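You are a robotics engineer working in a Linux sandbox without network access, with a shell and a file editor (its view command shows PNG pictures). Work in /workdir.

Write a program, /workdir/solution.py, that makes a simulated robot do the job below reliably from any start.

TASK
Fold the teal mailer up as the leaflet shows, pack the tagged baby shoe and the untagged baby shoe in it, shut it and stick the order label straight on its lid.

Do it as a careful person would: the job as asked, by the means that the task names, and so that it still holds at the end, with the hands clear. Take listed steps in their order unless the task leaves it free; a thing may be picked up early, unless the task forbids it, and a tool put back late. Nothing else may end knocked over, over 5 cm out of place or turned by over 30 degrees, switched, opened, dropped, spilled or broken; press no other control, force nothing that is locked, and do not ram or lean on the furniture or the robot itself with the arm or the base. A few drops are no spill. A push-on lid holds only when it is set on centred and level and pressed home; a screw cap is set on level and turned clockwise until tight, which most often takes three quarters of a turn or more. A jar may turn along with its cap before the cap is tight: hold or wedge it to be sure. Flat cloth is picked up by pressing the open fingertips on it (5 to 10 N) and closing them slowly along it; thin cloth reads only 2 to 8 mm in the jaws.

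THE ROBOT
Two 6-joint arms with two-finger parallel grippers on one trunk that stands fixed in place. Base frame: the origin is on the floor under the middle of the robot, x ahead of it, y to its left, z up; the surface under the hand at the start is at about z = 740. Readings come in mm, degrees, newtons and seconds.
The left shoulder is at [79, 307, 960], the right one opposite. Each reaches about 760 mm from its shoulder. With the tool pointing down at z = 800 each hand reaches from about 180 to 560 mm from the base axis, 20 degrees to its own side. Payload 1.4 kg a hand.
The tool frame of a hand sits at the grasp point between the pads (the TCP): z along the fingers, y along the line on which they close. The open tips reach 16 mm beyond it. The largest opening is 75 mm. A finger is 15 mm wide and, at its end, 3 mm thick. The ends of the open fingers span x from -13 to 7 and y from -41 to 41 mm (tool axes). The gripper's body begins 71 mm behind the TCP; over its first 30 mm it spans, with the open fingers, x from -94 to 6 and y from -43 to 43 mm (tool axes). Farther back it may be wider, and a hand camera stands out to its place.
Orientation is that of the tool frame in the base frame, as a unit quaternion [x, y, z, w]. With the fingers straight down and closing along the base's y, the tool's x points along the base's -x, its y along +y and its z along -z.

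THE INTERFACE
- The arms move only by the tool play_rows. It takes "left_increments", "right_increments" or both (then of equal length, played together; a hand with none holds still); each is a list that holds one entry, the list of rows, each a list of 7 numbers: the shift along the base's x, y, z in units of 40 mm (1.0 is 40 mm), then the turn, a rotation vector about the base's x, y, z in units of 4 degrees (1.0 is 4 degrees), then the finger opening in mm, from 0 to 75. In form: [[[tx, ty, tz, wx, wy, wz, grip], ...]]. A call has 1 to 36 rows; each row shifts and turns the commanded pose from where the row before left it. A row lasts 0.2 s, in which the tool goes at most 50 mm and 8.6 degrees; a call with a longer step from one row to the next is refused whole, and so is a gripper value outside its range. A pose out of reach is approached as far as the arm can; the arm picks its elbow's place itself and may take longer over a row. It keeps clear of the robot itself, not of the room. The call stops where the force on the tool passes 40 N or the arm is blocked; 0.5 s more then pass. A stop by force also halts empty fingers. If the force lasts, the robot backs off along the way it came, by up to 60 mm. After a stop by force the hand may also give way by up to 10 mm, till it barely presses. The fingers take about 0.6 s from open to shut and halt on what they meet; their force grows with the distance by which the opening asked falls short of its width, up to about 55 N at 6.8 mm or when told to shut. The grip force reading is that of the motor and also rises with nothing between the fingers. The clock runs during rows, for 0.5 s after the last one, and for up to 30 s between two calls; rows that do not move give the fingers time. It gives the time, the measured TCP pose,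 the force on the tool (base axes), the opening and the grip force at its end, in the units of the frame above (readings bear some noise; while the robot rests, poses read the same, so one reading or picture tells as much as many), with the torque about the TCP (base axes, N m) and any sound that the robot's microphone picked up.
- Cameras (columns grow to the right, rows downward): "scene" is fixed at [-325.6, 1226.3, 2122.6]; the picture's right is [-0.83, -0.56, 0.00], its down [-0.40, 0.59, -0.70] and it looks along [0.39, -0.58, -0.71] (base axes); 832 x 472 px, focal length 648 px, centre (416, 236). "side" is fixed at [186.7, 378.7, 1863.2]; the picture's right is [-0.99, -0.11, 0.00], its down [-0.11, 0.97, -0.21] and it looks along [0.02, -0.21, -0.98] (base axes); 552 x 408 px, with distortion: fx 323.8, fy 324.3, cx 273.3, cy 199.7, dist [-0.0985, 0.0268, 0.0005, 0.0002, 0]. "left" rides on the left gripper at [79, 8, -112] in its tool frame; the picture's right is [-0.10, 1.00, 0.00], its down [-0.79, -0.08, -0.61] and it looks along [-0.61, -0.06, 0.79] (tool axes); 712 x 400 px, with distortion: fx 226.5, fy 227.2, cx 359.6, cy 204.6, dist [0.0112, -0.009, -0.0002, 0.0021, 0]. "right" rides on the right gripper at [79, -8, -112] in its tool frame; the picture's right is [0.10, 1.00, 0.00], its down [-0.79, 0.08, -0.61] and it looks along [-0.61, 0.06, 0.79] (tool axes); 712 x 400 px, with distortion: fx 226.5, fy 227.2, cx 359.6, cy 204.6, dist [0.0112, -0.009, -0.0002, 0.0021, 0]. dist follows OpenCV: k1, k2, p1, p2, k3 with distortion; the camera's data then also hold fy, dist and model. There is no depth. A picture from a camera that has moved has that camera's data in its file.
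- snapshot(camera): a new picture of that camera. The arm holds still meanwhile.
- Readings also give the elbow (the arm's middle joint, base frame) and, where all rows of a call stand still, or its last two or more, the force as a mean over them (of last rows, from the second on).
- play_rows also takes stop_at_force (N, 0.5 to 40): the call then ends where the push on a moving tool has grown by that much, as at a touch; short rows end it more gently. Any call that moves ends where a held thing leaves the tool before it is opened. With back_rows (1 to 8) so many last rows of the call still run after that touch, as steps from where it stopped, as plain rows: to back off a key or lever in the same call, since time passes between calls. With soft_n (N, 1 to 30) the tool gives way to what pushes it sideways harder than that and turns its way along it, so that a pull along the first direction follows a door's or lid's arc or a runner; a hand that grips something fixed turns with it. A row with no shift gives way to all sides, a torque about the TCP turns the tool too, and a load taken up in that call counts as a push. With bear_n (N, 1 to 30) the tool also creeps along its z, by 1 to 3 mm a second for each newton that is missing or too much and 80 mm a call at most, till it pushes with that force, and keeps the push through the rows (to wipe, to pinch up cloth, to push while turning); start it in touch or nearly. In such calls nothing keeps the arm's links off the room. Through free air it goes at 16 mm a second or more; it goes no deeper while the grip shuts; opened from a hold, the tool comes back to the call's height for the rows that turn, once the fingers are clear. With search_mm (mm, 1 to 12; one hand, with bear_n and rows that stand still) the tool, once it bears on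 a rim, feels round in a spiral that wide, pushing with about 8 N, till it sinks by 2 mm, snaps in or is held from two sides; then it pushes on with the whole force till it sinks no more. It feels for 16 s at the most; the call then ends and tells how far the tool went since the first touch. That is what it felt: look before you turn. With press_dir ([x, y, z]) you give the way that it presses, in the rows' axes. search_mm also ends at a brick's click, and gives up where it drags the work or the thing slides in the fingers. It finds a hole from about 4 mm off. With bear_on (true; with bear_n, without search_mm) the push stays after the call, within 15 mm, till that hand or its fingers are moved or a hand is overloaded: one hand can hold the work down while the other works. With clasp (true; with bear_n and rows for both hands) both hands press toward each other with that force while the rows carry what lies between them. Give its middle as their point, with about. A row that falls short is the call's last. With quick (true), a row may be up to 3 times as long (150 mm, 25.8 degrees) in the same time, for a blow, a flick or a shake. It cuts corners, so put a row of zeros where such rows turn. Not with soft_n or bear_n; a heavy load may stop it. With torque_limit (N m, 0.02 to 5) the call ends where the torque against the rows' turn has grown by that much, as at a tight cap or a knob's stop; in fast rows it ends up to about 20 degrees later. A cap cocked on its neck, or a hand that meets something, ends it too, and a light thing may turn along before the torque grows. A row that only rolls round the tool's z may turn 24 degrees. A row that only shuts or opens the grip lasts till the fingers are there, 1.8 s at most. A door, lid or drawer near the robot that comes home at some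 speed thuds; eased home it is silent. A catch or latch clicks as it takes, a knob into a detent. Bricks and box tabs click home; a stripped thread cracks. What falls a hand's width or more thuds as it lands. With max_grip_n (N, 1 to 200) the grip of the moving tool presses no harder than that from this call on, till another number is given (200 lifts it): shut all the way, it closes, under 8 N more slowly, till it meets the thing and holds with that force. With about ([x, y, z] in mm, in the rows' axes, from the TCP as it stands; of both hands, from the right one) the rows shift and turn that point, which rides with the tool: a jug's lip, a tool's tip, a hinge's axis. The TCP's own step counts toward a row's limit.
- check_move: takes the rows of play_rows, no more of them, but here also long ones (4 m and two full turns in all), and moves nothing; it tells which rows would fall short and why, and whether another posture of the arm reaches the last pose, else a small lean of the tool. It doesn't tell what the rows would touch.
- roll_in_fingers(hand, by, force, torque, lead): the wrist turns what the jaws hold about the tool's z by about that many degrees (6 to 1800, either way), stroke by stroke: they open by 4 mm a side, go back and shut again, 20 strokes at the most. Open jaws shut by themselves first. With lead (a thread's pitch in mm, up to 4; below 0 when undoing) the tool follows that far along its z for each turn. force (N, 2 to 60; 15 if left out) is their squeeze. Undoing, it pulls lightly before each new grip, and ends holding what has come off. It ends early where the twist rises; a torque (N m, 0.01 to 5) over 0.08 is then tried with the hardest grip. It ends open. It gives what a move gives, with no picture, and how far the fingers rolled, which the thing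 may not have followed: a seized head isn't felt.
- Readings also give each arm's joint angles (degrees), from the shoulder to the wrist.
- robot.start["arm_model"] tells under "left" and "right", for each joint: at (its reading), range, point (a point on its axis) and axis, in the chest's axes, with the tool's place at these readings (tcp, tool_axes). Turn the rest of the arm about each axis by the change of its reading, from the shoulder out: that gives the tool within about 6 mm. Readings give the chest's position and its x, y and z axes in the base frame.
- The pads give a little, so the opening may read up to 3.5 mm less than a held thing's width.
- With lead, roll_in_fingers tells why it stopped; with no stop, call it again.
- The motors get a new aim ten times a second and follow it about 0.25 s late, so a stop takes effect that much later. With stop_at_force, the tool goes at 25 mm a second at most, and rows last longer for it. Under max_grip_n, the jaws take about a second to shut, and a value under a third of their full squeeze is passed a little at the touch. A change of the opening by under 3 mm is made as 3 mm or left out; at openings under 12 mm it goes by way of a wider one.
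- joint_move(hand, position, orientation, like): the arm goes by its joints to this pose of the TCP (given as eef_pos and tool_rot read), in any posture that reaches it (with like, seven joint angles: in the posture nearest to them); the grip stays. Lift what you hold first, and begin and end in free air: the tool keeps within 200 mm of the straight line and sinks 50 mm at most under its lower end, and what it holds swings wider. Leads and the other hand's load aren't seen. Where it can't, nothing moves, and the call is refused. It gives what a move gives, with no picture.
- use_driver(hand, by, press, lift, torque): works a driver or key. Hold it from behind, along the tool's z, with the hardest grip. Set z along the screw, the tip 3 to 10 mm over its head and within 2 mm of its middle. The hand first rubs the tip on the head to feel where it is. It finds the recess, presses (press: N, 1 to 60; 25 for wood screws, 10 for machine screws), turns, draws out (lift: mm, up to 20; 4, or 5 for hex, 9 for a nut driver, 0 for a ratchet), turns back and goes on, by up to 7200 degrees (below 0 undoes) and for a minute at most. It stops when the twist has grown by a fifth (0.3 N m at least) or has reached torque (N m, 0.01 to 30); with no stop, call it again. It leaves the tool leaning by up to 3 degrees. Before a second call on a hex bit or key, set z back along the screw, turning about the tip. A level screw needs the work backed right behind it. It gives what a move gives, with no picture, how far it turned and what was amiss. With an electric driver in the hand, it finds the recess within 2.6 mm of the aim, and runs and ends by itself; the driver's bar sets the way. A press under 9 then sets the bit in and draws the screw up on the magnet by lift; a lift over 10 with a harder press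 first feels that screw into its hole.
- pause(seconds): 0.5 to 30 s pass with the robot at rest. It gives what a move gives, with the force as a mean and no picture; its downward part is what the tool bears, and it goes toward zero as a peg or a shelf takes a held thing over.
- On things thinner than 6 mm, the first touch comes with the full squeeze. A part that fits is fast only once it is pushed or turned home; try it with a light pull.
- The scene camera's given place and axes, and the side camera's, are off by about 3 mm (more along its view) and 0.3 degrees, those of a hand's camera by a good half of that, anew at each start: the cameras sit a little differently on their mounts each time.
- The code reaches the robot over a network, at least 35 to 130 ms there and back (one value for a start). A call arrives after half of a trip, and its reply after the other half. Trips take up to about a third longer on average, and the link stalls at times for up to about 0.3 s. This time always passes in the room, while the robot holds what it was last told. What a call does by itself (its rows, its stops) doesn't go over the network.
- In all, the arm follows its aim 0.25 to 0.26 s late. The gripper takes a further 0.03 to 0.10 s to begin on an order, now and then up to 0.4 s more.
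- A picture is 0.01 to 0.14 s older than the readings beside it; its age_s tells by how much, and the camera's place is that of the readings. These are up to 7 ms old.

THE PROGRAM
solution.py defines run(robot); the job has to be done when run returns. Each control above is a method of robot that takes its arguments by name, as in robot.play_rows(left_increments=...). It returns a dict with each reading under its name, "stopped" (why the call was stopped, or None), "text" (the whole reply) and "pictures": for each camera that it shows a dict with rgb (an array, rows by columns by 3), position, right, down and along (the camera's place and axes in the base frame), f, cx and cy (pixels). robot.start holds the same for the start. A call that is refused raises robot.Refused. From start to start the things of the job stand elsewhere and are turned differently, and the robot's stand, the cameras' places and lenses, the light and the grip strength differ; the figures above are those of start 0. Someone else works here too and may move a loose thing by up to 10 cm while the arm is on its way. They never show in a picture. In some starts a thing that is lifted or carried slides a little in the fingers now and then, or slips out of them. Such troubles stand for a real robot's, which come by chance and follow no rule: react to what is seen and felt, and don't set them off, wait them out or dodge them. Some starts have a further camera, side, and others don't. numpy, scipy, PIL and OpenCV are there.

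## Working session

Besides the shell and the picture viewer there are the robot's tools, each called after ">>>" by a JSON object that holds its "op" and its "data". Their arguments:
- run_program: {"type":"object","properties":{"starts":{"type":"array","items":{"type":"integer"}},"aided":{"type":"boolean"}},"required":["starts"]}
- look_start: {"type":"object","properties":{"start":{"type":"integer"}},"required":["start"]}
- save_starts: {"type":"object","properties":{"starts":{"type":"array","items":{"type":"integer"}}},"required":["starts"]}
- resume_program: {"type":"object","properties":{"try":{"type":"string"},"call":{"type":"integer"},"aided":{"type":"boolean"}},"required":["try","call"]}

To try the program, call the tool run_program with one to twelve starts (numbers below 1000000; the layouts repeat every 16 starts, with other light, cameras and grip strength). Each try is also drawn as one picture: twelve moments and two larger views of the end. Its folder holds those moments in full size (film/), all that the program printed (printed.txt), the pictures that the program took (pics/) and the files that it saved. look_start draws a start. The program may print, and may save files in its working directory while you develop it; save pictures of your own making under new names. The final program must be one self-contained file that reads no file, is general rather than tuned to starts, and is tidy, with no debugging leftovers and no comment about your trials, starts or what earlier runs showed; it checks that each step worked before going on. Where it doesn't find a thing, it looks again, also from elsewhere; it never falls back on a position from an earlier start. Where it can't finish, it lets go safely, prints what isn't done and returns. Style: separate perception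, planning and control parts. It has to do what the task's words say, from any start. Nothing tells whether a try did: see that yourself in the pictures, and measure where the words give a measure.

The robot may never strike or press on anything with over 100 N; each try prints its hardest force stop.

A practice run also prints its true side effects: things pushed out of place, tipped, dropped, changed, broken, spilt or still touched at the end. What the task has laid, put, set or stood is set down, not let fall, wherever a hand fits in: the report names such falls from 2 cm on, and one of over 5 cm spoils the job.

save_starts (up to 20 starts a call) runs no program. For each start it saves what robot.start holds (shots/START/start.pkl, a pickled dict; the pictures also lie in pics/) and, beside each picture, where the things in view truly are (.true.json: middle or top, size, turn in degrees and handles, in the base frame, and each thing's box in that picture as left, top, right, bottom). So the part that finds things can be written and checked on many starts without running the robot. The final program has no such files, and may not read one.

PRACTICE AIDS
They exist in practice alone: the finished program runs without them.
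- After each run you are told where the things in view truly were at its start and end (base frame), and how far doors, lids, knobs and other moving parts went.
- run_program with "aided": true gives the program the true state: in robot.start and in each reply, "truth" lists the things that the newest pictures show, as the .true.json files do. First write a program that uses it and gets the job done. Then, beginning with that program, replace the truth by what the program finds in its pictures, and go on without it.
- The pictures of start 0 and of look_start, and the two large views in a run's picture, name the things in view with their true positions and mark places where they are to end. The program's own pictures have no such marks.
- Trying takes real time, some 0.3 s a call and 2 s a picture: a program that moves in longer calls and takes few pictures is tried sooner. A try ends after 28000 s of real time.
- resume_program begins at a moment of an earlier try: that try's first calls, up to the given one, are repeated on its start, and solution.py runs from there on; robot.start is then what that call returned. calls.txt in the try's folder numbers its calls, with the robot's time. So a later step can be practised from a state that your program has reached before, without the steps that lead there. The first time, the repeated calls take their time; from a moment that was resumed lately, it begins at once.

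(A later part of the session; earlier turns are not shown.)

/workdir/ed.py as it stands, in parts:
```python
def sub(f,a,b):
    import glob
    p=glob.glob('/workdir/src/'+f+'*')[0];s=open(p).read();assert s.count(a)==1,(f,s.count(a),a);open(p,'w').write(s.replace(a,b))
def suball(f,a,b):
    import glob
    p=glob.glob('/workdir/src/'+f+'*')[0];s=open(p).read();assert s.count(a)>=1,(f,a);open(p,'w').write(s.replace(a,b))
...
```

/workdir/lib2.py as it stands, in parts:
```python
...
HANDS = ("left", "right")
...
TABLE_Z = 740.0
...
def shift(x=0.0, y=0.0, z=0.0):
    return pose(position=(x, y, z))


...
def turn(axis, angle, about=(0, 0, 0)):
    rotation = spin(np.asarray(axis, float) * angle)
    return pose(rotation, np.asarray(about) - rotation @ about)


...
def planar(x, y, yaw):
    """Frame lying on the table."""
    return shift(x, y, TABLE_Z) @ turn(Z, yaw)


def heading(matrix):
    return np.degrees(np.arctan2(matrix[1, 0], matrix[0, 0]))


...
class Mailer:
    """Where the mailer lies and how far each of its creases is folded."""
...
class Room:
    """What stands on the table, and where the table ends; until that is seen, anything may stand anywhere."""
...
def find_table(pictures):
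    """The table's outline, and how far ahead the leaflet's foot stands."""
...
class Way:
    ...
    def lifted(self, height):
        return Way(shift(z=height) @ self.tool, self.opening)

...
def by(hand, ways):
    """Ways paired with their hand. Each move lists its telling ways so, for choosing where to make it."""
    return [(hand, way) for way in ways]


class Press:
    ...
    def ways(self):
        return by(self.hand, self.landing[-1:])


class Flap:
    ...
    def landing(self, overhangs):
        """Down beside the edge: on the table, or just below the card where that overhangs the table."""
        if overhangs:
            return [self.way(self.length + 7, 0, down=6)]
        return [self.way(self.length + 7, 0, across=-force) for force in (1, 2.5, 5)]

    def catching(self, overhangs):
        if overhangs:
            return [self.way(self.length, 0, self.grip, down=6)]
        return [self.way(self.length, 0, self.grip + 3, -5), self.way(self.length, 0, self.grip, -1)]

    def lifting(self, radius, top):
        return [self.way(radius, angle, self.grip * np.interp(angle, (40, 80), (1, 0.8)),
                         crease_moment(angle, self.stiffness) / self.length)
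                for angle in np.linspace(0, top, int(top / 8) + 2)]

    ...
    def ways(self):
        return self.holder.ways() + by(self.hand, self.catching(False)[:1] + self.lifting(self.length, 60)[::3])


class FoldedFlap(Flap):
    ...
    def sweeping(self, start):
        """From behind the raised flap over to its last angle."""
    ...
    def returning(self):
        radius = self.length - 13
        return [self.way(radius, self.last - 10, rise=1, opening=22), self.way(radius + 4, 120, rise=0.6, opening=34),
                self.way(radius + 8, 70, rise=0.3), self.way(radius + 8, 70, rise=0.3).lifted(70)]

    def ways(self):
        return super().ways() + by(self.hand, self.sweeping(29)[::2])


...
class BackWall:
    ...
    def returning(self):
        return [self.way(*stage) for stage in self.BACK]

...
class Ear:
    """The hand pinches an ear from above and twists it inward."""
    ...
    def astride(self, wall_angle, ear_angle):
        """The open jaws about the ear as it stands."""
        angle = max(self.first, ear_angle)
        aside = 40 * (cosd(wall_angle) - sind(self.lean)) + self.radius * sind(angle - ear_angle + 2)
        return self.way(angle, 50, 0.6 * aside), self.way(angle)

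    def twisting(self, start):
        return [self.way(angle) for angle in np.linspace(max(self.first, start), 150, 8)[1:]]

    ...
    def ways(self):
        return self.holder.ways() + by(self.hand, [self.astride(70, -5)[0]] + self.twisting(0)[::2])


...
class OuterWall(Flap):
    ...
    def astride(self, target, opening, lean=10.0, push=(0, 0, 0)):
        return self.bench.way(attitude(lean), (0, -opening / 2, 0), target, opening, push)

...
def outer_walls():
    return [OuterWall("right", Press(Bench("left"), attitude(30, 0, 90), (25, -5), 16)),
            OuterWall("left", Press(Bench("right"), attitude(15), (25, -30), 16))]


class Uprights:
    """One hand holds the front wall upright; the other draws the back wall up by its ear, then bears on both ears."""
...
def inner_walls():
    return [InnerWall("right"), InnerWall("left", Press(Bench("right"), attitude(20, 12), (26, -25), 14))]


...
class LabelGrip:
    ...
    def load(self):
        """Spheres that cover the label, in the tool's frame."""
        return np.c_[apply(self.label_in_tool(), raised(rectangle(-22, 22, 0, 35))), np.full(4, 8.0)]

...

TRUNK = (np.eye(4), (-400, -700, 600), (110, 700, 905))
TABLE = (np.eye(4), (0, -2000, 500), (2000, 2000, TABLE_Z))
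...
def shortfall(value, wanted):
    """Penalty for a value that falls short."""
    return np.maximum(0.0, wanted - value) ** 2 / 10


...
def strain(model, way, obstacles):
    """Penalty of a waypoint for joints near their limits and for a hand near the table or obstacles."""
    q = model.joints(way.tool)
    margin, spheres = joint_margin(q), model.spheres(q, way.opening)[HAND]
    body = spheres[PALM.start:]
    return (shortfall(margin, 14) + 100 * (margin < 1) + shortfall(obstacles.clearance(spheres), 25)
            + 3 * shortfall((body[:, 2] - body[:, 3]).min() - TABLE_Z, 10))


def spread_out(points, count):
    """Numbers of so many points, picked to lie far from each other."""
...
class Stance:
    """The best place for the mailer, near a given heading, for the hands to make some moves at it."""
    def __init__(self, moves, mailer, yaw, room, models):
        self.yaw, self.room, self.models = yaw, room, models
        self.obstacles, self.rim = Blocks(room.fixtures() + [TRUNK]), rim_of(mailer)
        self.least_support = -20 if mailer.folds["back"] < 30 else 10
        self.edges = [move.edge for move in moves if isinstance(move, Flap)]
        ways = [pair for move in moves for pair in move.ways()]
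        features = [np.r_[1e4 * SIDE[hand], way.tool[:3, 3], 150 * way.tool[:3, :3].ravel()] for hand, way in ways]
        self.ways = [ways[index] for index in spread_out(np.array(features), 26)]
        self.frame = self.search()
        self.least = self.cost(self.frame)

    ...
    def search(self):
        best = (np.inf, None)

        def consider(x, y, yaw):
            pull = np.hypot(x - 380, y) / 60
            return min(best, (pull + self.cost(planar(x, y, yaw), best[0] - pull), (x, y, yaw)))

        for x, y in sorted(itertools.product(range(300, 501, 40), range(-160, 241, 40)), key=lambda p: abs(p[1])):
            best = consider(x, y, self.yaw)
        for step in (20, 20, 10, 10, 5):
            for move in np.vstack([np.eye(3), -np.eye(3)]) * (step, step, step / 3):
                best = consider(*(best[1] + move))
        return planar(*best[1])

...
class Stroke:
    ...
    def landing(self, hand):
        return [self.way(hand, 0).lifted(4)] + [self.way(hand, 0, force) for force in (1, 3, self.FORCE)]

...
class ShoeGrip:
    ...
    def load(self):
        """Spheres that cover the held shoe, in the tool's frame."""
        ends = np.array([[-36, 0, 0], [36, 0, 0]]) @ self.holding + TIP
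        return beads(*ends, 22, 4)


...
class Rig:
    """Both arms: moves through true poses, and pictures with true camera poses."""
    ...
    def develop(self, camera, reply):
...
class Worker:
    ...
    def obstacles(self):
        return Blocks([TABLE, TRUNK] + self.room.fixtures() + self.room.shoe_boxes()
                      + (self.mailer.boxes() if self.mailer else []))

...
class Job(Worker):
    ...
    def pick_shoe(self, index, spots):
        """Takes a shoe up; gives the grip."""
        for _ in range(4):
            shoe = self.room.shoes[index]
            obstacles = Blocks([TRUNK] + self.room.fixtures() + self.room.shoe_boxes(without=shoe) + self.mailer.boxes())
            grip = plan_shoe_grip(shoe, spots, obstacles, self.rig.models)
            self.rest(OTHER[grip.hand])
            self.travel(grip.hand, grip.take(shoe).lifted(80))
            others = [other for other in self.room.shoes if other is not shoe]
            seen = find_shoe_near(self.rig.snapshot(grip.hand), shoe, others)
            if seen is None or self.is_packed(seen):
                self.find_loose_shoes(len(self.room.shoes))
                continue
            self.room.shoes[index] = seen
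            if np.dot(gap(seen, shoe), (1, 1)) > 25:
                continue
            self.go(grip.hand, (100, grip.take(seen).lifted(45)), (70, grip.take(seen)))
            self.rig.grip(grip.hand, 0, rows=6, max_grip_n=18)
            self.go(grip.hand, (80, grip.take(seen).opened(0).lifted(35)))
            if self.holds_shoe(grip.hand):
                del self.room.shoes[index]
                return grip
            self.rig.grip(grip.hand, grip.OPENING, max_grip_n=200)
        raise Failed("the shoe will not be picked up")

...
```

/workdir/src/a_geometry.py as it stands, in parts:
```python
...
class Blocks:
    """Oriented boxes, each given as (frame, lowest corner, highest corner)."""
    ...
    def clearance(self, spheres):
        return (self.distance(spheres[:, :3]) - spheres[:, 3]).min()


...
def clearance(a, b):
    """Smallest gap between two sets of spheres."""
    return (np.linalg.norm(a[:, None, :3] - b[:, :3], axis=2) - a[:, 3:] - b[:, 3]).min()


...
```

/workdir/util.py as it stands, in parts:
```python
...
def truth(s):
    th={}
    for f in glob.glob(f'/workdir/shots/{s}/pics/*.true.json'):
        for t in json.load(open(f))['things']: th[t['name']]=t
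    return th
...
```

```bash
cd /workdir && cat harness.py dry2.py dryall.sh lg.sh off.py ed.py build.py
```

```text
"""Dev harness around lib2: logging of truth against estimates, checkpoints, picture metadata."""
import sys,pickle,time,glob,traceback,copy
sys.path.insert(0,'/workdir')
import lib2
from lib2 import *
np.set_printoptions(suppress=True,precision=1,linewidth=200)
TRUE={'front wall':'front','back wall':'back','lid':'lid','tuck flap':'tuck'}
SH={'front':'F','back':'B','lid':'lid','tuck':'T'}
for s_ in HANDS:
    for k,l,v in (('front ear','front ear','fe'),('back ear','back ear','be'),('outer wall','outer','o'),('wall top','top','t'),('inner wall','inner','i'),('lid wing','wing','w')):
        TRUE[f'{s_} {k}']=f'{s_} {l}';SH[f'{s_} {l}']=s_[0].upper()+v
class State:
    lines=[];pics=[];T={};fresh={};clock=0;job=None;t0=time.process_time();cpu={}
S=State
def say(*a):
    S.lines.append(' '.join(str(x) for x in a));open('log.txt','w').write('\n'.join(S.lines)+'\n')
lib2.print=lambda *a:(say('>>',*a),print(*a))
class Counted:
    def __init__(s,robot,n=0):
        s._r=robot;s.n=n;s.note(robot.start)
    def note(s,reply):
        S.clock=reply.get('clock',S.clock);S.reply=reply
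        if reply.get('pictures'):
            for t in reply.get('truth',[]): S.T[t['name']]=t;S.fresh[t['name']]=s.n
        extra=[f'{k}: {v}' for k,v in reply.items() if not k.startswith(('left_','right_','chest','text','clock','truth','pictures','stopped','arm_model','taken')) and 'joints allow' not in k and 'stops so far' not in k]
        if reply.get('stopped') or extra: say('  !',s.n,reply.get('stopped'),extra,reply.get('left_force'),reply.get('right_force'),where())
    def __getattr__(s,k):
        v=getattr(s._r,k)
        if k in('start','Refused'): return v
        def f(**kw):
            s.n+=1
            r=v(**kw);s.note(r);return r
        return f
def where():
    return '/'.join(f'{f.name}:{f.lineno}' for f in traceback.extract_stack() if f.filename.endswith('lib2.py') and f.name not in('persist','play','move','go','work'))
def true_folds(since):
    return {TRUE[n[12:]]:t['now'] for n,t in S.T.items() if 'now' in t and S.fresh[n]>since}
def true_frame():
    m=S.T.get('teal mailer')
    return None if m is None else planar(*m['centre'][:2],m['yaw'])
def fmt(F): return f'({F[0,3]:.0f},{F[1,3]:.0f},{heading(F):.0f})'
_develop=Rig.develop
def develop(s,camera,reply):
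    p=_develop(s,camera,reply);n=getattr(s.robot,'n',0)
    if reply is not s.robot.start:
        m=S.job.mailer if S.job else None
        S.pics.append(dict(n=n,camera=camera,arms=p.arms,pose=p.pose,gain=p.gain,truth=reply.get('truth'),where=where(),step=S.step,
            data={k:v for k,v in reply['pictures'][camera].items() if k!='rgb'},mailer=m and (m.frame,dict(m.folds)),models=copy.deepcopy(s.models),hidden=None))
    return p
Rig.develop=develop
_look=Worker.look
def look(s,*hands,doubtful=None):
    n=s.rig.robot.n;before=s.mailer;t=time.process_time();err=None
    try: return _look(s,*hands,doubtful=doubtful)
    except Failed as e: err=e;raise
    finally:
        for p in S.pics[-len(hands):]: p['doubtful']=doubtful;p['group']=n
        tf=true_folds(n);m=s.mailer;T=true_frame();txt=''
        if T is not None:
            off=getattr(s,'offset',np.eye(4));T=off@T;d=invert(T)@m.frame
            txt=f'err({d[0,3]:.0f},{d[1,3]:.0f},{heading(d):.0f}) tilt {S.T["teal mailer"].get("tilt")}'
        fs=' '.join(f'{SH[k]}={m.folds[k]:.0f}/{tf[k]:.0f}' if k in tf else f'{SH[k]}={m.folds[k]:.0f}' for k in SH if k in (doubtful or {}) or (k in tf and abs(tf[k]-m.folds[k])>5) or (T is None and abs(m.folds[k]-before.folds[k])>4))
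        mv=gap(before.frame,m.frame)
        say(f'  look {n+1}',''.join(h[0] for h in hands),fmt(m.frame),f'mv {mv[0]:.0f}/{mv[1]:.0f}',txt,fs,f'[{S.fit}]',f'FAILED {err}' if err else '',f'{time.process_time()-t:.1f}s')
Worker.look=look
_explains=MailerTracker.explains
def explains(s,mailer,agreeing):
    S.fit=f'n{agreeing} ov{s.overlap(mailer):.2f}';return _explains(s,mailer,agreeing)
MailerTracker.explains=explains
_cal=lib2.calibrate_arms
def cal(models,sessions):
    f,mis=_cal(models,sessions);say('  calib views',len(sessions[-1][1]),f'misfit {mis:.2f}',fmt(f),'true',fmt(true_frame()) if S.T else '',[models[h].params[3:6] for h in HANDS])
    if S.T: S.job.offset=f@invert(true_frame())
    return f,mis
lib2.calibrate_arms=cal
_pinch=Job.pinch
def pinch(s,hand,what):
    try: _pinch(s,hand,what)
    finally: say('  pinch',what,s.rig[hand].width)
Job.pinch=pinch
def checkpoint(job,number):
    d=dict(job.__dict__);rig=copy.copy(job.rig);rig.robot=None;d['rig']=rig
    for a in rig.arms.values(): a.reading={k:v for k,v in a.reading.items() if k!='pictures'}
    if number>Job.STEPS.index(next(s for s in Job.STEPS if s[0]=='fold the front wall')): d['sessions']=[]
    pickle.dump((d,job.rig.robot.n),open(f'ck_{number}.pkl','wb'))
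def number_of(name): return name if isinstance(name,int) else next(i for i,s in enumerate(Job.STEPS) if name in s[0])
def restore(robot,run,step):
    d,n=pickle.load(open(glob.glob(f'/workdir/runs/{run}*')[0]+f'/ck_{number_of(step)}.pkl','rb'))
    job=Job.__new__(Job);job.__dict__.update(d);job.rig.robot=Counted(robot,n);return job
def drive(robot,resume=None,until=None,tries=None,after=None):
    S.step='start';first=0
    if resume: job=restore(robot,*resume);first=number_of(resume[1])
    else: job=Job(Counted(robot))
    S.job=job
    if tries: Job.TRIES=tries
    try:
        for number,step in enumerate(Job.STEPS):
            if number<first: continue
            checkpoint(job,number)
            if until is not None and number>=number_of(until): break
            S.step=step[0];say(f'STEP {number} call {job.rig.robot.n} t={S.clock:.0f} cpu={time.process_time()-S.t0:.0f}',step[0])
            ok=job.persist(*step)
            if 'survey' in step[0] and ok:
                off=getattr(job,'offset',np.eye(4))
                say('  room: front',job.room.outline[:,0].min(),'leaflet',job.room.leaflet_foot,'label',fmt(job.room.label),'shoes',*map(fmt,job.room.shoes),'| true',*[fmt(off@planar(*t['centre'][:2],t['yaw'])) for n,t in S.T.items() if 'shoe' in n or 'label' in n])
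            if 'choose' in step[0] and ok: say('  stance',fmt(job.stance.frame),f'cost {job.stance.least:.0f}',job.lid_side,job.label_grip and vars(job.label_grip))
            if not ok: say('GAVE UP');break
        if after: after(job)
    except BaseException:
        say(traceback.format_exc())
    finally:
        say(f'END call {job.rig.robot.n} t={S.clock:.0f} cpu={time.process_time()-S.t0:.0f}')
        pickle.dump(S.pics,open('pics.pkl','wb'))
"""kinematic dry run of lib2 with truth for perception: python3 dry2.py layouts..."""
import sys,os,time,pickle,traceback
sys.path.insert(0,'/workdir')
import lib2
from lib2 import *
from util import load,truth
np.set_printoptions(suppress=True,precision=1,linewidth=200)
POSES=pickle.load(open('/workdir/tmp/poses.pkl','rb'))
class Fake:
    Refused=RuntimeError
    def __init__(s,n):
        s.start=load(n);s.r={k:v for k,v in s.start.items() if k.startswith(('left_','right_'))};s.t=0;s.calls=0;s.shots=0
    def reply(s): return dict(s.r,stopped=None,text='',clock=s.t,pictures=s.start['pictures'])
    def snapshot(s,camera): s.shots+=1;return s.reply()
    def play_rows(s,**k):
        s.calls+=1;n=0
        for h in HANDS:
            rows=k.get(h+'_increments',[[]])[0];n=max(n,len(rows))
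            for row in rows: assert np.linalg.norm(row[:3])*40<=50 and np.linalg.norm(row[3:6])*4<=8.6,('row too long',row)
        s.t+=.2*n+.6
        for h in HANDS:
            a=s.rig[h];T=forward(h,a.aim);s.r[h+'_eef_pos']=T[:3,3];s.r[h+'_tool_rot']=Rotation.from_matrix(T[:3,:3]).as_quat();s.r[h+'_width']=a.opening
        return s.reply()
def fmt(F): return f'({F[0,3]:.0f},{F[1,3]:.0f},{heading(F):.0f})'
play=Rig.play
def checked(s,tracks,**o):
    job=G['job'];st=[f for f in traceback.extract_stack() if f.filename.endswith('lib2.py')]
    names=[f.name for f in st];trav='travel' in names or 'rest' in names
    tag=G['step']+':'+next((f'{f.name}{f.lineno}' for f in st[::-1] if f.name not in('play','move','go','work','travel','rest','approach','grip','settle','bear_down')),'')
    fix=Blocks(job.room.fixtures()+job.room.shoe_boxes()) if job.room.label is not None else None
    card=Blocks(job.mailer.boxes()) if job.mailer else None
    N=len(next(iter(tracks.values())))
    for i in range(N):
        Sp={};v={}
        for h in HANDS:
            q,w,tq=tracks[h][i] if h in tracks else (s[h].aim,s[h].opening,s[h].torque)
            Sp[h]=s[h].model.spheres(q,w)
            if h in tracks:
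                v['mg'+h[0]]=(joint_margin(q+tq/Arm.STIFFNESS),2);v['tab'+h[0]]=((Sp[h][48:,2]-Sp[h][48:,3]).min()-740,5);v['trunk'+h[0]]=(Blocks([TRUNK]).clearance(Sp[h][:-4]),10)
                if fix and 'pick_' not in ' '.join(names) : v['fix'+h[0]]=(fix.clearance(Sp[h]),6)
                if card and trav and 0<i<N-1: v['card'+h[0]]=(card.clearance(Sp[h]),-4.5)
        v['hh']=(clearance(*Sp.values()),4)
        for k,(x,lim) in v.items():
            if x<lim: W[tag,k]=min(W.get((tag,k),1e9),x)
    return play(s,tracks,**o)
Rig.play=checked
G={}
_reach=ArmModel.reach
def reach(s,tool):
    q=_reach(s,tool);g=gap(tool,s.tool_at(q))
    if g[0]+g[1]>6:
        st=[f for f in traceback.extract_stack() if f.filename.endswith('lib2.py')]
        if 'plan_travel' not in [f.name for f in st]:
            G['bad']=(s.joints(tool).round(),apply(tool,TIP).round());k=(G['step']+':'+next(f'{f.name}{f.lineno}' for f in st[::-1] if f.name not in('play','move','go','work')),'lean'+s.hand[0]);W[k]=max(W.get(k,0),g[0]+g[1])
    return q
ArmModel.reach=reach
def look(s,*hands,doubtful=None):
    G['robot'].shots+=len(hands);return 0.
Worker.look=look
Job.pinch=lambda s,hand,what:s.rig.grip(hand,0)
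Job.holds_shoe=lambda s,h:True
lib2.find_shoe_near=lambda p,e,o:e
lib2.shoe_lies_at=lambda p,s:True
lib2.find_label=lambda p,g,*a:g
_ls=Job.lock_side
def find_mailer(s): c,y=POSES[G['n']];s.mailer=Mailer(planar(c[0],c[1],y))
def calibrate(s,heights,count):
    s.rest('right')
    for hand in HANDS:
        s.rest(OTHER[hand])
        ways=calibration_ways(s.rig.models[hand],s.rig.develop(hand,s.rig.robot.start),s.mailer.frame,s.obstacles(),heights,count,s.rig[hand].aim)
        if len(ways)<count: print('   few calib ways',hand,len(ways))
        for way in ways: s.travel(hand,way);s.rig.snapshot(hand)
def survey(s):
    for hand in HANDS[::-1]:
        for way in (outward_way(hand),rest_way(hand)): s.travel(hand,way)
    T=truth(G['n']);pics=[s.rig.develop(c,s.rig.robot.start) for c in ('scene','side') if c in s.rig.robot.start['pictures']]
    outline,foot=find_table(pics);foot=outline[:,0].min()+492;t=T['order label']
    lab=shift(*t['centre'])@turn(Z,t['yaw'])
    s.room=Room(outline,foot,lab,[planar(*t['centre'][:2],t['yaw']) for n,t in T.items() if 'shoe' in n])
    print('   room front',outline[:,0].min(),'foot',foot,'label',fmt(lab),'shoes',*map(fmt,s.room.shoes))
_work=Worker.work
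def work(s,hand,*legs,**o):
    if G['step'].startswith('lock') and o.get('max_grip_n')==200: s.rig.clicks+=2
    return _work(s,hand,*legs,**o)
Worker.work=work
_slide=Job.slide
def slide(s,route): _slide(s,route);G['moves'].append('slide'+fmt(s.mailer.frame))
Job.slide=slide
_carry=Job.carry
def carry(s,route): _carry(s,route);G['moves'].append('carry'+fmt(s.mailer.frame))
Job.carry=carry
_put=Job.put_shoe
def put(s,grip,spot,*a): _put(s,grip,spot,*a);G['moves'].append(f'shoe-{grip.hand[0]}{grip.awkwardness:.0f}'+fmt(spot))
Job.put_shoe=put
SUB={'find_mailer':find_mailer,'calibrate':calibrate,'survey_room':survey}
for n in map(int,sys.argv[1:]):
    F=Fake(n);job=Job(F);F.rig=job.rig;W={};G.update(n=n,job=job,robot=F,moves=[]);t0=time.process_time();slow=[]
    print('LAYOUT',n)
    for name,f,*args in Job.STEPS:
        G['step']=name;t=time.process_time()
        try: SUB.get(f.__name__,f)(job,*args)
        except Failed as e:
            print('   FAILED',name,e,G.get('bad'),[f'{x.name}:{x.lineno}' for x in traceback.extract_tb(e.__traceback__)][1:]);break
        if 'choose' in name: G['moves'].append(f'STANCE{fmt(job.stance.frame)}={job.stance.least:.0f}')
        if time.process_time()-t>4: slow.append(f'{name}:{time.process_time()-t:.0f}')
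    print('  ',*G['moves'],job.lid_side,job.label_grip and vars(job.label_grip))
    print('   sim',round(F.t),'calls',F.calls,'shots',F.shots,'cpu',round(time.process_time()-t0),slow)
    print('  ','; '.join(f'{l} {k}={v:.0f}' for (l,k),v in W.items()),flush=True)
#!/bin/bash
cd /workdir; export OMP_NUM_THREADS=1
a=${1:-"0 1 2 3 4 5 6 7"}; b=${2:-"8 9 10 11 12 13 14 15"}
timeout 570 python3 dry2.py $a > tmp/d1.txt 2>&1 & timeout 570 python3 dry2.py $b > tmp/d2.txt 2>&1; wait; cat tmp/d1.txt tmp/d2.txt | grep -v "^ *$" | grep -v "room front" | cut -c1-700
#!/bin/bash
# logs of the newest run (all its starts); optional grep -v pattern
n=$(ls /workdir/runs | tail -1 | cut -d_ -f1)
for d in /workdir/runs/${n}_*; do echo "== $(basename $d)"; grep -v -E "${1:-^$}" $d/log.txt | cut -c1-260; done; date +%T
"""offline access to the pictures of a harness run"""
import sys,glob,pickle,json,copy
sys.path.insert(0,'/workdir')
from lib2 import *
from util import save
np.set_printoptions(suppress=True,precision=1,linewidth=200)
def folder(run): return glob.glob(f'/workdir/runs/{run}*')[0]
def metas(run):
    d=folder(run);M=pickle.load(open(d+'/pics.pkl','rb'));files=sorted(f for f in glob.glob(d+'/pics/*.png'))
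    files.sort(key=lambda f:int(f.split('/')[-1].split('_')[0]));files=files[len(files)-len(M):]
    for m,f in zip(M,files):
        assert f.endswith(m['camera']+'.png'),(f,m['n']);m['file']=f
    return M
def pic(m,models=None):
    p=Picture(m['camera'],dict(m['data'],rgb=cv2.imread(m['file'])[:,:,::-1].copy()),m['arms']);p.register(models or m['models']);p.gain=m['gain'];return p
def fmt(F): return 'None' if F is None else f'({F[0,3]:.0f},{F[1,3]:.0f},{heading(F):.0f})'
def true(m,name='teal mailer'):
    return next((shift(*t['centre'][:2],740)@turn(Z,t['yaw']) for t in m['truth'] or [] if t['name']==name),None)
def draw(p,mailer=None,polys=(),hid=False):
    im=p.rgb.copy()
    if hid: im[p.hidden]=im[p.hidden]//2+np.array([90,0,0],np.uint8)
    for poly in ([] if mailer is None else mailer.polygons())+list(polys):
        pts=np.vstack([np.linspace(a,b,8) for a,b in zip(poly,np.roll(poly,-1,0))]);ok=(pts-p.pose[:3,3])@p.pose[:3,2]>15
        px=p.project(pts)
        for a,b,o in zip(px,np.roll(px,-1,0),ok&np.roll(ok,-1)):
            if o and np.abs([a,b]).max()<3000: cv2.line(im,tuple((a*8).astype(int)),tuple((b*8).astype(int)),(255,255,0),1,cv2.LINE_AA,3)
    return im
def sheet(ims,cols=2,path='/workdir/tmp/o.png',flip=False,scale=1):
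    h,w=max(i.shape[0] for i in ims),max(i.shape[1] for i in ims)
    ims=[np.pad(i[::-1,::-1] if flip else i,((0,h-i.shape[0]),(0,w-i.shape[1]),(0,0))) for i in ims];ims+=[ims[0]*0]*(-len(ims)%cols)
    im=np.vstack([np.hstack(ims[i:i+cols]) for i in range(0,len(ims),cols)])
    save(path,cv2.resize(im,None,fx=scale,fy=scale,interpolation=cv2.INTER_AREA) if scale!=1 else im)
def sub(f,a,b):
    import glob
    p=glob.glob('/workdir/src/'+f+'*')[0];s=open(p).read();assert s.count(a)==1,(f,s.count(a),a);open(p,'w').write(s.replace(a,b))
def suball(f,a,b):
    import glob
    p=glob.glob('/workdir/src/'+f+'*')[0];s=open(p).read();assert s.count(a)>=1,(f,a);open(p,'w').write(s.replace(a,b))
def between(f,a,b,new):
    """replace from the start of a up to (not including) b"""
    import glob
    p=glob.glob('/workdir/src/'+f+'*')[0];s=open(p).read();assert s.count(a)==1,(f,s.count(a),a);i=s.index(a);j=s.index(b,i+1) if b else len(s);open(p,'w').write(s[:i]+new+s[j:])
import glob,sys
open('/workdir/lib2.py','w').write(''.join(open(f).read() for f in sorted(glob.glob('/workdir/src/*.py'))))
```

```bash
cd /workdir && python3 - <<'E'
from ed import *
sub('d_routes','TRUNK = (np.eye(4), (-400, -700, 600), (110, 700, 905))','STAND = [(np.eye(4), (-400, -440, 850), (155, 440, 895)), (np.eye(4), (-400, -150, 0), (70, 150, 890))]')
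suball('d_routes','+ [TRUNK]','+ STAND')
sub('f_job','Blocks([TRUNK] + self.room','Blocks(STAND + self.room')
sub('e_control','Blocks([TABLE, TRUNK] + self','Blocks([TABLE] + STAND + self')
sub('d_routes','''    return (shortfall(margin, 14) + 100 * (margin < 1) + shortfall(obstacles.clearance(spheres), 25)
            + 3 * shortfall((body[:, 2] - body[:, 3]).min() - TABLE_Z, 10))''','''    return (shortfall(margin, 14) + 100 * (margin < 1) + shortfall(q[2], 52) / 3
            + shortfall(obstacles.clearance(spheres), 25) + 3 * shortfall((body[:, 2] - body[:, 3]).min() - TABLE_Z, 10))''')
sub('d_routes','''"""Penalty of a waypoint for joints near their limits and for a hand near the table or obstacles."""''','''"""Penalty of a waypoint for a stretched arm, joints near their limits and a hand near the table or obstacles."""''')
sub('d_routes','spread_out(np.array(features), 26)','spread_out(np.array(features), 48)')
sub('d_routes','''        for x, y in sorted(itertools.product(range(300, 501, 40), range(-160, 241, 40)), key=lambda p: abs(p[1])):
            best = consider(x, y, self.yaw)
''','''        for aside, y, x in itertools.product((0, -22, 22), sorted(range(-160, 241, 40), key=abs), range(300, 501, 40)):
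            best = consider(x, y, self.yaw + aside)
''')
sub('d_recipes','return super().ways() + by(self.hand, self.sweeping(29)[::2])','return super().ways() + by(self.hand, self.sweeping(29)[::2] + self.returning()[-1:])')
sub('d_recipes','return self.holder.ways() + by(self.hand, self.catching(False)[:1] + self.lifting(self.length, 60)[::3])','return self.holder.ways() + by(self.hand, [self.hover, *self.landing(False)[:1], *self.lifting(self.length, 60)[::4]])')
sub('d_recipes','by(self.hand, [self.astride(70, -5)[0]] + self.twisting(0)[::2])','by(self.hand, [self.astride(70, -5)[0].lifted(30), *self.twisting(0)[::2]])')
E
sed -i 's/Blocks(\[TRUNK\])/Blocks(STAND)/' dry2.py; python3 build.py; time ./dryall.sh
```

```text
LAYOUT 0
   FAILED fold the right back ear the right hand cannot reach where it is needed (array([ 42.,  81.,  14.,  88., 115.,  85.]), array([468.,  14., 777.])) ['fold_ear:2345', 'work:85', 'work:2032', 'go:2029', 'move:1982']
   STANCE(380,30,0)=0 shoe-l5(260,500,60) slide(380,31,-0) STANCE(430,70,-90)=201 carry(430,70,-90) left None
   sim 329 calls 109 shots 54 cpu 10 []
   fold the right back ear:fold_ear2345 leanr=76
LAYOUT 1
   STANCE(470,120,158)=14 slide(469,121,158) STANCE(380,0,-90)=0 carry(380,0,-90) STANCE(380,-40,-90)=7 shoe-l2(403,0,-90) shoe-l0(355,-0,-90) right {'hand': 'right', 'skew': -8, 'camera_side': 1}
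   sim 676 calls 244 shots 93 cpu 16 []
   fold the back wall:fold_back_wall2327 hh=-10; turn the mailer:carry2272 leanl=19; turn the mailer:carry2276 leanl=19; pack the first shoe:pick_shoe2414 cardr=-7; stick the label on:stick_label2526 hh=-21; stick the label on:stick_label2529 hh=-37; press the label and the lid down:smooth_label2534 hh=-13
LAYOUT 2
   STANCE(380,0,0)=0 shoe-l0(460,420,0) shoe-l0(300,500,60) slide(347,4,-45) slide(379,1,-1) STANCE(365,25,-88)=0 carry(365,25,-88) STANCE(430,-95,-87)=0 carry(430,-95,-87) shoe-l2(453,-94,-87) shoe-l2(405,-96,-87) left {'hand': 'right', 'skew': 16, 'camera_side': -1}
   sim 750 calls 271 shots 101 cpu 17 []
   set the box ready:carry2268 cardr=-7
LAYOUT 3
   STANCE(405,15,176)=0 shoe-l0(500,300,0) slide(418,-15,-135) slide(406,15,177) STANCE(410,0,-92)=3 carry(410,0,-92) STANCE(475,15,-73)=9 shoe-l0(500,420,0) carry(475,15,-73) shoe-l14(497,22,-73) shoe-l0(451,8,-73) right {'hand': 'right', 'skew': 0, 'camera_side': -1}
   sim 735 calls 273 shots 101 cpu 17 []
   set the box ready:pick_shoe2414 cardr=-7; stick the label on:stick_label2529 hh=-10
LAYOUT 4
   STANCE(380,0,0)=0 slide(380,-1,0) STANCE(380,0,-90)=0 carry(380,0,-90) STANCE(385,-5,-78)=4 carry(385,-5,-78) shoe-l2(407,-0,-78) shoe-l0(361,-10,-78) left {'hand': 'right', 'skew': 32, 'camera_side': -1}
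   sim 679 calls 244 shots 95 cpu 15 []
   set the box ready:carry2268 cardr=-6
LAYOUT 5
   FAILED turn the mailer the right hand cannot reach where it is needed (array([ 61.,  84.,  14.,  90., 126.,  70.]), array([363.,  92., 764.])) ['take_stance:2233', 'carry:91', 'carry:2270', 'work:85', 'work:2032', 'go:2029', 'move:1982']
   STANCE(415,115,166)=5 slide(448,181,-164) slide(416,116,167) STANCE(380,0,-90)=0 right None
   sim 277 calls 87 shots 51 cpu 8 []
   turn the mailer:carry2270 leanr=69
LAYOUT 6
   STANCE(380,35,-180)=0 shoe-l0(420,300,0) slide(381,35,-180) STANCE(380,0,-90)=0 carry(380,0,-90) STANCE(475,15,-73)=9 carry(475,15,-73) shoe-l2(497,22,-73) shoe-l3(451,8,-73) right {'hand': 'right', 'skew': 0, 'camera_side': -1}
   sim 717 calls 259 shots 96 cpu 14 []
   set the box ready:carry2268 cardr=-6; stick the label on:stick_label2529 hh=-10
LAYOUT 7
   STANCE(380,65,-180)=0 shoe-l0(420,380,0) slide(375,119,-170) slide(380,67,180) STANCE(380,0,-90)=0 carry(380,0,-90) STANCE(475,15,-73)=9 carry(475,15,-73) shoe-l2(497,22,-73) shoe-l0(451,8,-73) right {'hand': 'right', 'skew': 0, 'camera_side': -1}
   sim 725 calls 265 shots 100 cpu 15 []
   set the box ready:carry2268 cardr=-6; stick the label on:stick_label2529 hh=-10
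LAYOUT 8
   STANCE(440,0,8)=2 shoe-l16(540,460,0) shoe-l0(420,460,60) slide(461,17,-26) slide(440,1,8) STANCE(415,20,-88)=45 carry(415,20,-88) STANCE(425,-5,-90)=0 carry(425,-5,-90) shoe-l2(448,-5,-90) shoe-l2(400,-5,-90) left {'hand': 'right', 'skew': 0, 'camera_side': 1}
   sim 731 calls 273 shots 101 cpu 17 []
   set the box ready:carry2268 cardr=-6; stick the label on:stick_label2526 hh=-9; stick the label on:stick_label2529 hh=-25; press the label and the lid down:smooth_label2534 hh=1
LAYOUT 9
   STANCE(380,10,0)=0 slide(299,105,-75) slide(339,59,-38) slide(380,11,-0) STANCE(405,20,-82)=14 carry(405,20,-82) STANCE(340,80,-68)=220 shoe-l0(300,460,60) carry(340,80,-68) shoe-l2(361,89,-68) shoe-l0(317,71,-68) left {'hand': 'right', 'skew': 32, 'camera_side': -1}
   sim 727 calls 258 shots 104 cpu 18 []
   set the box ready:pick_shoe2414 cardr=-6; shut the lid:shut_lid2474 fixr=-19; shut the lid:shut_lid2478 fixr=-8; take the label:pick_label2492 trunkr=-4; take the label:pick_label2501 trunkr=-6; take the label:pick_label2503 trunkr=-6; take the label:pick_label2504 trunkr=1
LAYOUT 10
   STANCE(370,60,0)=0 shoe-l0(380,500,0) shoe-l0(260,580,0) slide(316,120,-45) slide(369,61,-1) STANCE(340,50,-90)=242 carry(340,50,-90) STANCE(395,45,-88)=0 carry(395,45,-88) shoe-l2(418,46,-88) shoe-l0(370,44,-88) left {'hand': 'right', 'skew': 0, 'camera_side': 1}
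   sim 740 calls 268 shots 101 cpu 19 []
   fold the right back ear:fold_ear2343 fixr=-0; fold the left front ear:fold_ear2341 fixr=-6; raise the right outer wall:raise_outer_wall2356 fixr=-5; raise the right outer wall:lift_edge2288 fixr=-10; raise the right outer wall:lift_edge2291 fixr=-9; raise the right outer wall:raise_outer_wall2360 fixr=-10; lock the left side:lock_side2393 hh=4; set the box ready:carry2268 cardr=-7; stick the label on:stick_label2526 hh=-9; stick the label on:stick_label2529 hh=-25; press the label and the lid down:smooth_label2534 hh=2
LAYOUT 11
   FAILED pack the first shoe the left hand cannot reach where it is needed (array([ 44.,  73.,  13.,  74.,  73., -42.]), array([ 453., -109.,  849.])) ['pack_shoe:2455', 'put:94', 'put_shoe:2447', 'go:2029', 'move:1982']
   STANCE(435,-15,9)=2 shoe-l2(540,420,0) shoe-l0(380,420,60) slide(429,-9,-24) slide(435,-15,8) STANCE(380,0,-90)=0 carry(380,0,-90) STANCE(430,-110,-88)=1 carry(430,-110,-88) left {'hand': 'right', 'skew': 16, 'camera_side': -1}
   sim 599 calls 219 shots 84 cpu 15 []
   set the box ready:carry2268 cardr=-6; pack the first shoe:put_shoe2447 leanl=144
LAYOUT 12
   STANCE(380,0,0)=0 shoe-l16(380,580,60) slide(429,221,-81) slide(405,112,-41) slide(380,1,-0) STANCE(360,15,-92)=8 carry(360,15,-92) STANCE(380,40,-90)=11 carry(380,40,-90) shoe-l2(403,40,-90) shoe-l3(355,40,-90) left {'hand': 'right', 'skew': 0, 'camera_side': 1}
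   sim 732 calls 264 shots 104 cpu 17 []
   set the box ready:carry2268 cardr=-7; stick the label on:stick_label2526 hh=-9; stick the label on:stick_label2529 hh=-25; press the label and the lid down:smooth_label2534 hh=2
LAYOUT 13
   FAILED fold the right back ear the right hand cannot reach where it is needed (array([ 54.,  81.,  14.,  85., 114.,  80.]), array([396., 108., 777.])) ['fold_ear:2345', 'work:85', 'work:2032', 'go:2029', 'move:1982']
   STANCE(380,75,0)=0 shoe-l2(420,620,0) shoe-l0(500,540,0) slide(319,278,-176) slide(333,228,-133) slide(348,178,-89) slide(364,128,-45) slide(379,76,-1) STANCE(355,165,-83)=254 carry(355,165,-83) left None
   sim 393 calls 136 shots 71 cpu 13 []
   fold the right back ear:fold_ear2345 leanr=92
LAYOUT 14
   FAILED pack the first shoe the left hand cannot reach where it is needed (array([ 44.,  75.,  13.,  71.,  73., -40.]), array([ 458., -114.,  832.])) ['pack_shoe:2455', 'put:94', 'put_shoe:2447', 'go:2029', 'move:1982']
   STANCE(390,15,-180)=0 shoe-l5(580,300,60) slide(328,32,-106) slide(359,25,-143) slide(390,17,180) STANCE(385,-10,-92)=0 carry(385,-10,-92) STANCE(435,-115,-87)=1 carry(435,-115,-87) right {'hand': 'right', 'skew': 8, 'camera_side': -1}
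   sim 597 calls 214 shots 87 cpu 15 []
   set the box ready:carry2268 cardr=-6; pack the first shoe:put_shoe2438 cardl=-6; pack the first shoe:put_shoe2447 leanl=157
LAYOUT 15
   STANCE(435,-15,9)=2 shoe-l0(540,460,60) slide(397,-34,-64) slide(417,-25,-28) slide(435,-15,8) STANCE(380,0,-90)=0 carry(380,0,-90) STANCE(475,15,-73)=9 carry(475,15,-73) shoe-l2(497,22,-73) shoe-l2(451,8,-73) left {'hand': 'right', 'skew': 0, 'camera_side': -1}
   sim 729 calls 270 shots 104 cpu 16 []
   set the box ready:carry2268 cardr=-6; stick the label on:stick_label2529 hh=-10
real	2m15.133s
user	4m3.242s
sys	0m0.531s
```

```bash
cd /workdir && grep -h -A1 LAYOUT tmp/d1.txt tmp/d2.txt | grep -v "^--" | paste - - | cut -c1-200
cat > tmp/st.py <<'E'
import sys,pickle
sys.path.insert(0,'/workdir')
from lib2 import *
from util import load,truth
np.set_printoptions(suppress=True,precision=1,linewidth=200)
def fmt(F): return f'({F[0,3]:.0f},{F[1,3]:.0f},{heading(F):.0f})'
class F: pass
def setup(n):
    f=F();f.start=load(n);rig=Rig(f);T=truth(n)
    pics=[rig.develop(c,f.start) for c in ('scene','side') if c in f.start['pictures']]
    outline,foot=find_table(pics);foot=outline[:,0].min()+492;t=T['order label']
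    lab=shift(*t['centre'])@turn(Z,t['yaw'])
    return rig,Room(outline,foot,lab,[planar(*t['centre'][:2],t['yaw']) for n,t in T.items() if 'shoe' in n])
E
cat > tmp/t6.py <<'E'
from st import *
folds={'front':77,'back':63,'lid':-65,'tuck':91,'left wing':93,'right wing':93}
for n in (0,10,13,8):
    rig,room=setup(n);m=Mailer(planar(380,0,-90),folds)
    print('LAYOUT',n,fmt(room.label))
    ears={f'{h[0]}{w[0]}':Ear(h,w) for h in HANDS for w in('front','back')}
    groups={**{k:[e] for k,e in ears.items()},'Ro':outer_walls()[:1],'Lo':outer_walls()[1:],'lockR':[Uprights('right'),inner_walls()[0]],'lockL':inner_walls()[1:]}
    for k,g in groups.items():
        s=Stance(g,m,-90,room,rig.models);print('  ',k,fmt(s.frame),round(s.least))
E
cd tmp && python3 t6.py
```

```text
LAYOUT 0	   room front 188.0 foot 680.0 label (259,-203,-98) shoes (294,445,-178) (370,556,-126)
LAYOUT 1	   room front 248.0 foot 740.0 label (544,-260,-63) shoes (480,416,-169) (513,502,-10)
LAYOUT 2	   room front 196.0 foot 688.0 label (468,-314,-97) shoes (459,234,157) (320,363,-68)
LAYOUT 3	   room front 300.0 foot 792.0 label (542,-427,-55) shoes (430,258,87) (610,205,-59)
LAYOUT 4	   room front 148.0 foot 640.0 label (294,-413,-64) shoes (474,389,174) (341,383,-139)
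LAYOUT 5	   room front 288.0 foot 780.0 label (556,-224,-81) shoes (605,390,159) (406,426,43)
LAYOUT 6	   room front 292.0 foot 784.0 label (549,-369,-115) shoes (423,213,-116) (612,318,-127)
LAYOUT 7	   room front 196.0 foot 688.0 label (469,-362,-78) shoes (437,336,142) (400,472,12)
LAYOUT 8	   room front 352.0 foot 844.0 label (488,-315,-90) shoes (656,234,-101) (458,330,-96)
LAYOUT 9	   room front 148.0 foot 640.0 label (281,-271,-53) shoes (368,392,-10) (471,497,13)
LAYOUT 10	   room front 144.0 foot 636.0 label (451,-165,-117) shoes (383,406,150) (241,445,-88)
LAYOUT 11	   room front 244.0 foot 736.0 label (397,-433,-67) shoes (578,219,176) (450,302,-72)
LAYOUT 12	   room front 292.0 foot 784.0 label (503,-207,-91) shoes (649,421,93) (517,589,-30)
LAYOUT 13	   room front 192.0 foot 684.0 label (423,-174,-67) shoes (618,363,-1) (416,485,-101)
LAYOUT 14	   room front 168.0 foot 660.0 label (445,-402,-97) shoes (299,287,-162) (494,340,-79)
LAYOUT 15	   room front 240.0 foot 732.0 label (431,-416,-56) shoes (395,259,162) (421,422,55)
LAYOUT 0 (259,-203,-98)
   lf (420,75,-90) 0
   lb (420,75,-90) 0
   rf (455,30,-90) 0
   rb (460,-175,-93) 15
   Ro (410,80,-90) 0
   Lo (390,80,-90) 0
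   lockR (395,80,-90) 0
   lockL (390,80,-90) 0
LAYOUT 10 (451,-165,-117)
   lf (380,175,-90) 0
   lb (340,160,-90) 0
   rf (405,130,-82) 2
   rb (330,60,-87) 1
   Ro (300,95,-90) 0
   Lo (340,40,-90) 0
   lockR (340,80,-90) 0
   lockL (340,40,-90) 0
LAYOUT 13 (423,-174,-67)
   lf (380,190,-90) 0
   lb (380,190,-90) 0
   rf (395,140,-81) 2
   rb (310,65,-93) 13
   Ro (340,160,-90) 0
   Lo (350,120,-90) 0
   lockR (350,120,-90) 0
   lockL (350,120,-90) 0
LAYOUT 8 (488,-315,-90)
   lf (420,30,-90) 0
   lb (420,30,-90) 0
   rf (420,0,-90) 0
   rb (420,-15,-90) 0
   Ro (420,20,-90) 0
   Lo (420,0,-90) 0
   lockR (420,0,-90) 0
   lockL (420,0,-90) 0
```

```bash
cd /workdir && grep -n "def ear" -A32 dev.py | cut -c1-220 | head -60
```

```text
173:def earpose(sy,lean,e,r,h,tilt):
174-    """work frame; sy=-1 front. returns R, TCP"""
175-    up=np.array([0,sy*sind(lean),cosd(lean)]);inn=np.array([0,-sy*cosd(lean),sind(lean)])
176-    d=X*cosd(e)+inn*sind(e);p=np.array([83.3,sy*62,.85])+up*h+d*r
177-    z=-up*cosd(tilt)-d*sind(tilt)
178-    return facing(z,d*sy),p
179-def _ear(r,h,sy,lean0,last=150):
180-    rad,hh,tilt,e0=((34,44,0,20),(48,46,30,0))[sy>0];lean=(12,8)[sy>0]
181-    def W(e,w=0,up=0,l=lean,dy=0):
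182-        R,p=earpose(sy,l,e,rad,hh,tilt);return r.w(h,R,[0,0,0],p+up*Z+dy*Y,w=w)
183-    dy=sy*(40*sind(lean0)-40*sind(lean)+rad*sind(e0+8))*.6
184-    r.go(h,W(e0,50,60,dy=dy),speed=150);r.settle(h,within=2);r.go(h,W(e0,50,dy=dy),speed=80);r.go(h,W(e0,0),W(e0,0),W(e0,0),speed=40);r.say('w',r[h].width);r.look(h)
185-    r.go(h,*[W(e) for e in np.linspace(e0,last,8)[1:]],speed=100);r.say(r.now(h,[0,0,0]),earpose(sy,lean,last,rad,hh,tilt)[1]);r.look(h,'scene')
186-    r.go(h,*[W(e) for e in np.linspace(last,78,4)[1:]],speed=100);r.go(h,W(78,36),W(78,36),W(78,36,50),speed=120);r.look(h,'scene')
187-Dev.ear=_ear
188-def U(t): return np.array([cosd(t),0,sind(t)])
189-def roll(o,t,r): return np.array([85.9,0,.85])+58*U(o)+4.7*U(o+t)+r*U(o+2*t)
190-def _side(r,h,y=-20,stop=9):
191-    tp=np.array([3,3,16.]);hinge=np.array([146.2,y,0]);R=att(0);Yv=y*Y
192-    r.quick(h,R,tp,hinge[:2],[1,0],59.3,.0012,50,F=5,v=80);r.look(h)
193-    r.go(h,r.w(h,R,tp,hinge+75*U(42)),r.w(h,R,tp,[218,y,25]),speed=80);r.go(h,r.w(h,R,[3,28,16],[216,y,12],w=50),r.w(h,R,[3,28,16],[214,y,3]),speed=80);r.look(h)
194-    if r.ang.get('Ri',0)+r.ang.get('Li',0)<3 and r.ang: return
195-    r.ck('set')
196-    r.go(h,*[r.w(h,att(tl),[3,30,9],roll(o,t,57)+Yv,mf(t,.002)/57*tang(o+2*t)-F*U(o+2*t)) for o,t,F,tl in((2,4,0,0),(2,4,3,0),(6,13,3,0),(14,21,2,0),(25,27,1,8),(34,31,0,20))],speed=40);r.say(r.now(h,[3,28,16]));r.lo
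197-    def P(o,t,tl,w,q=42,f=None): return r.w(h,att(tl),[0,w/2+1.5,16],roll(o,t,q)+Yv,mf(t,.002)/q*tang(o+2*t) if f is None else f,w=w)
198-    r.go(h,P(44,36,32,50,46),P(54,43,38,50),P(63,51,36,48),speed=50);r.say(r.now(h,[0,25,16]),roll(63,51,42));r.look(h,'scene')
199-    r.go(h,P(73,58,25,42),P(85,66,10,35,f=-1.5*X-Z),speed=40);r.say(r.now(h,[0,19,16]),roll(85,66,42));r.look(h,'scene')
200-    r.go(h,P(90,76,0,25,f=-2*X),speed=30);r.say(r.now(h,[0,14,16]),roll(90,76,42));r.look(h)
201-    C=lambda w,z,f=2:r.w(h,R,[0,0,16],[86.8-max(w,6.4)/2,y,z],-f*X,w=w)
202-    r.go(h,C(16,19),C(16,19),C(10,18),C(10,18),speed=30);r.look(h);r.go(h,C(0,18),C(0,18),C(0,18),speed=30);r.say('w',r[h].width,r.now(h,[0,0,16]));r.look(h)
203-    r.go(h,r.w(h,R,[0,0,16],[83.5,y,18],w=30),r.w(h,R,[0,0,16],[83.5,y,18]),r.w(h,R,[0,0,16],[83.5,y,90]),speed=100);r.look(h,'scene')
204-Dev.side=_side
205-def _quick(s,h,R0_,tp,hinge,run,L,k,top,F=4.5,th=-4,follow=.6,down=4.5,v=70):
```

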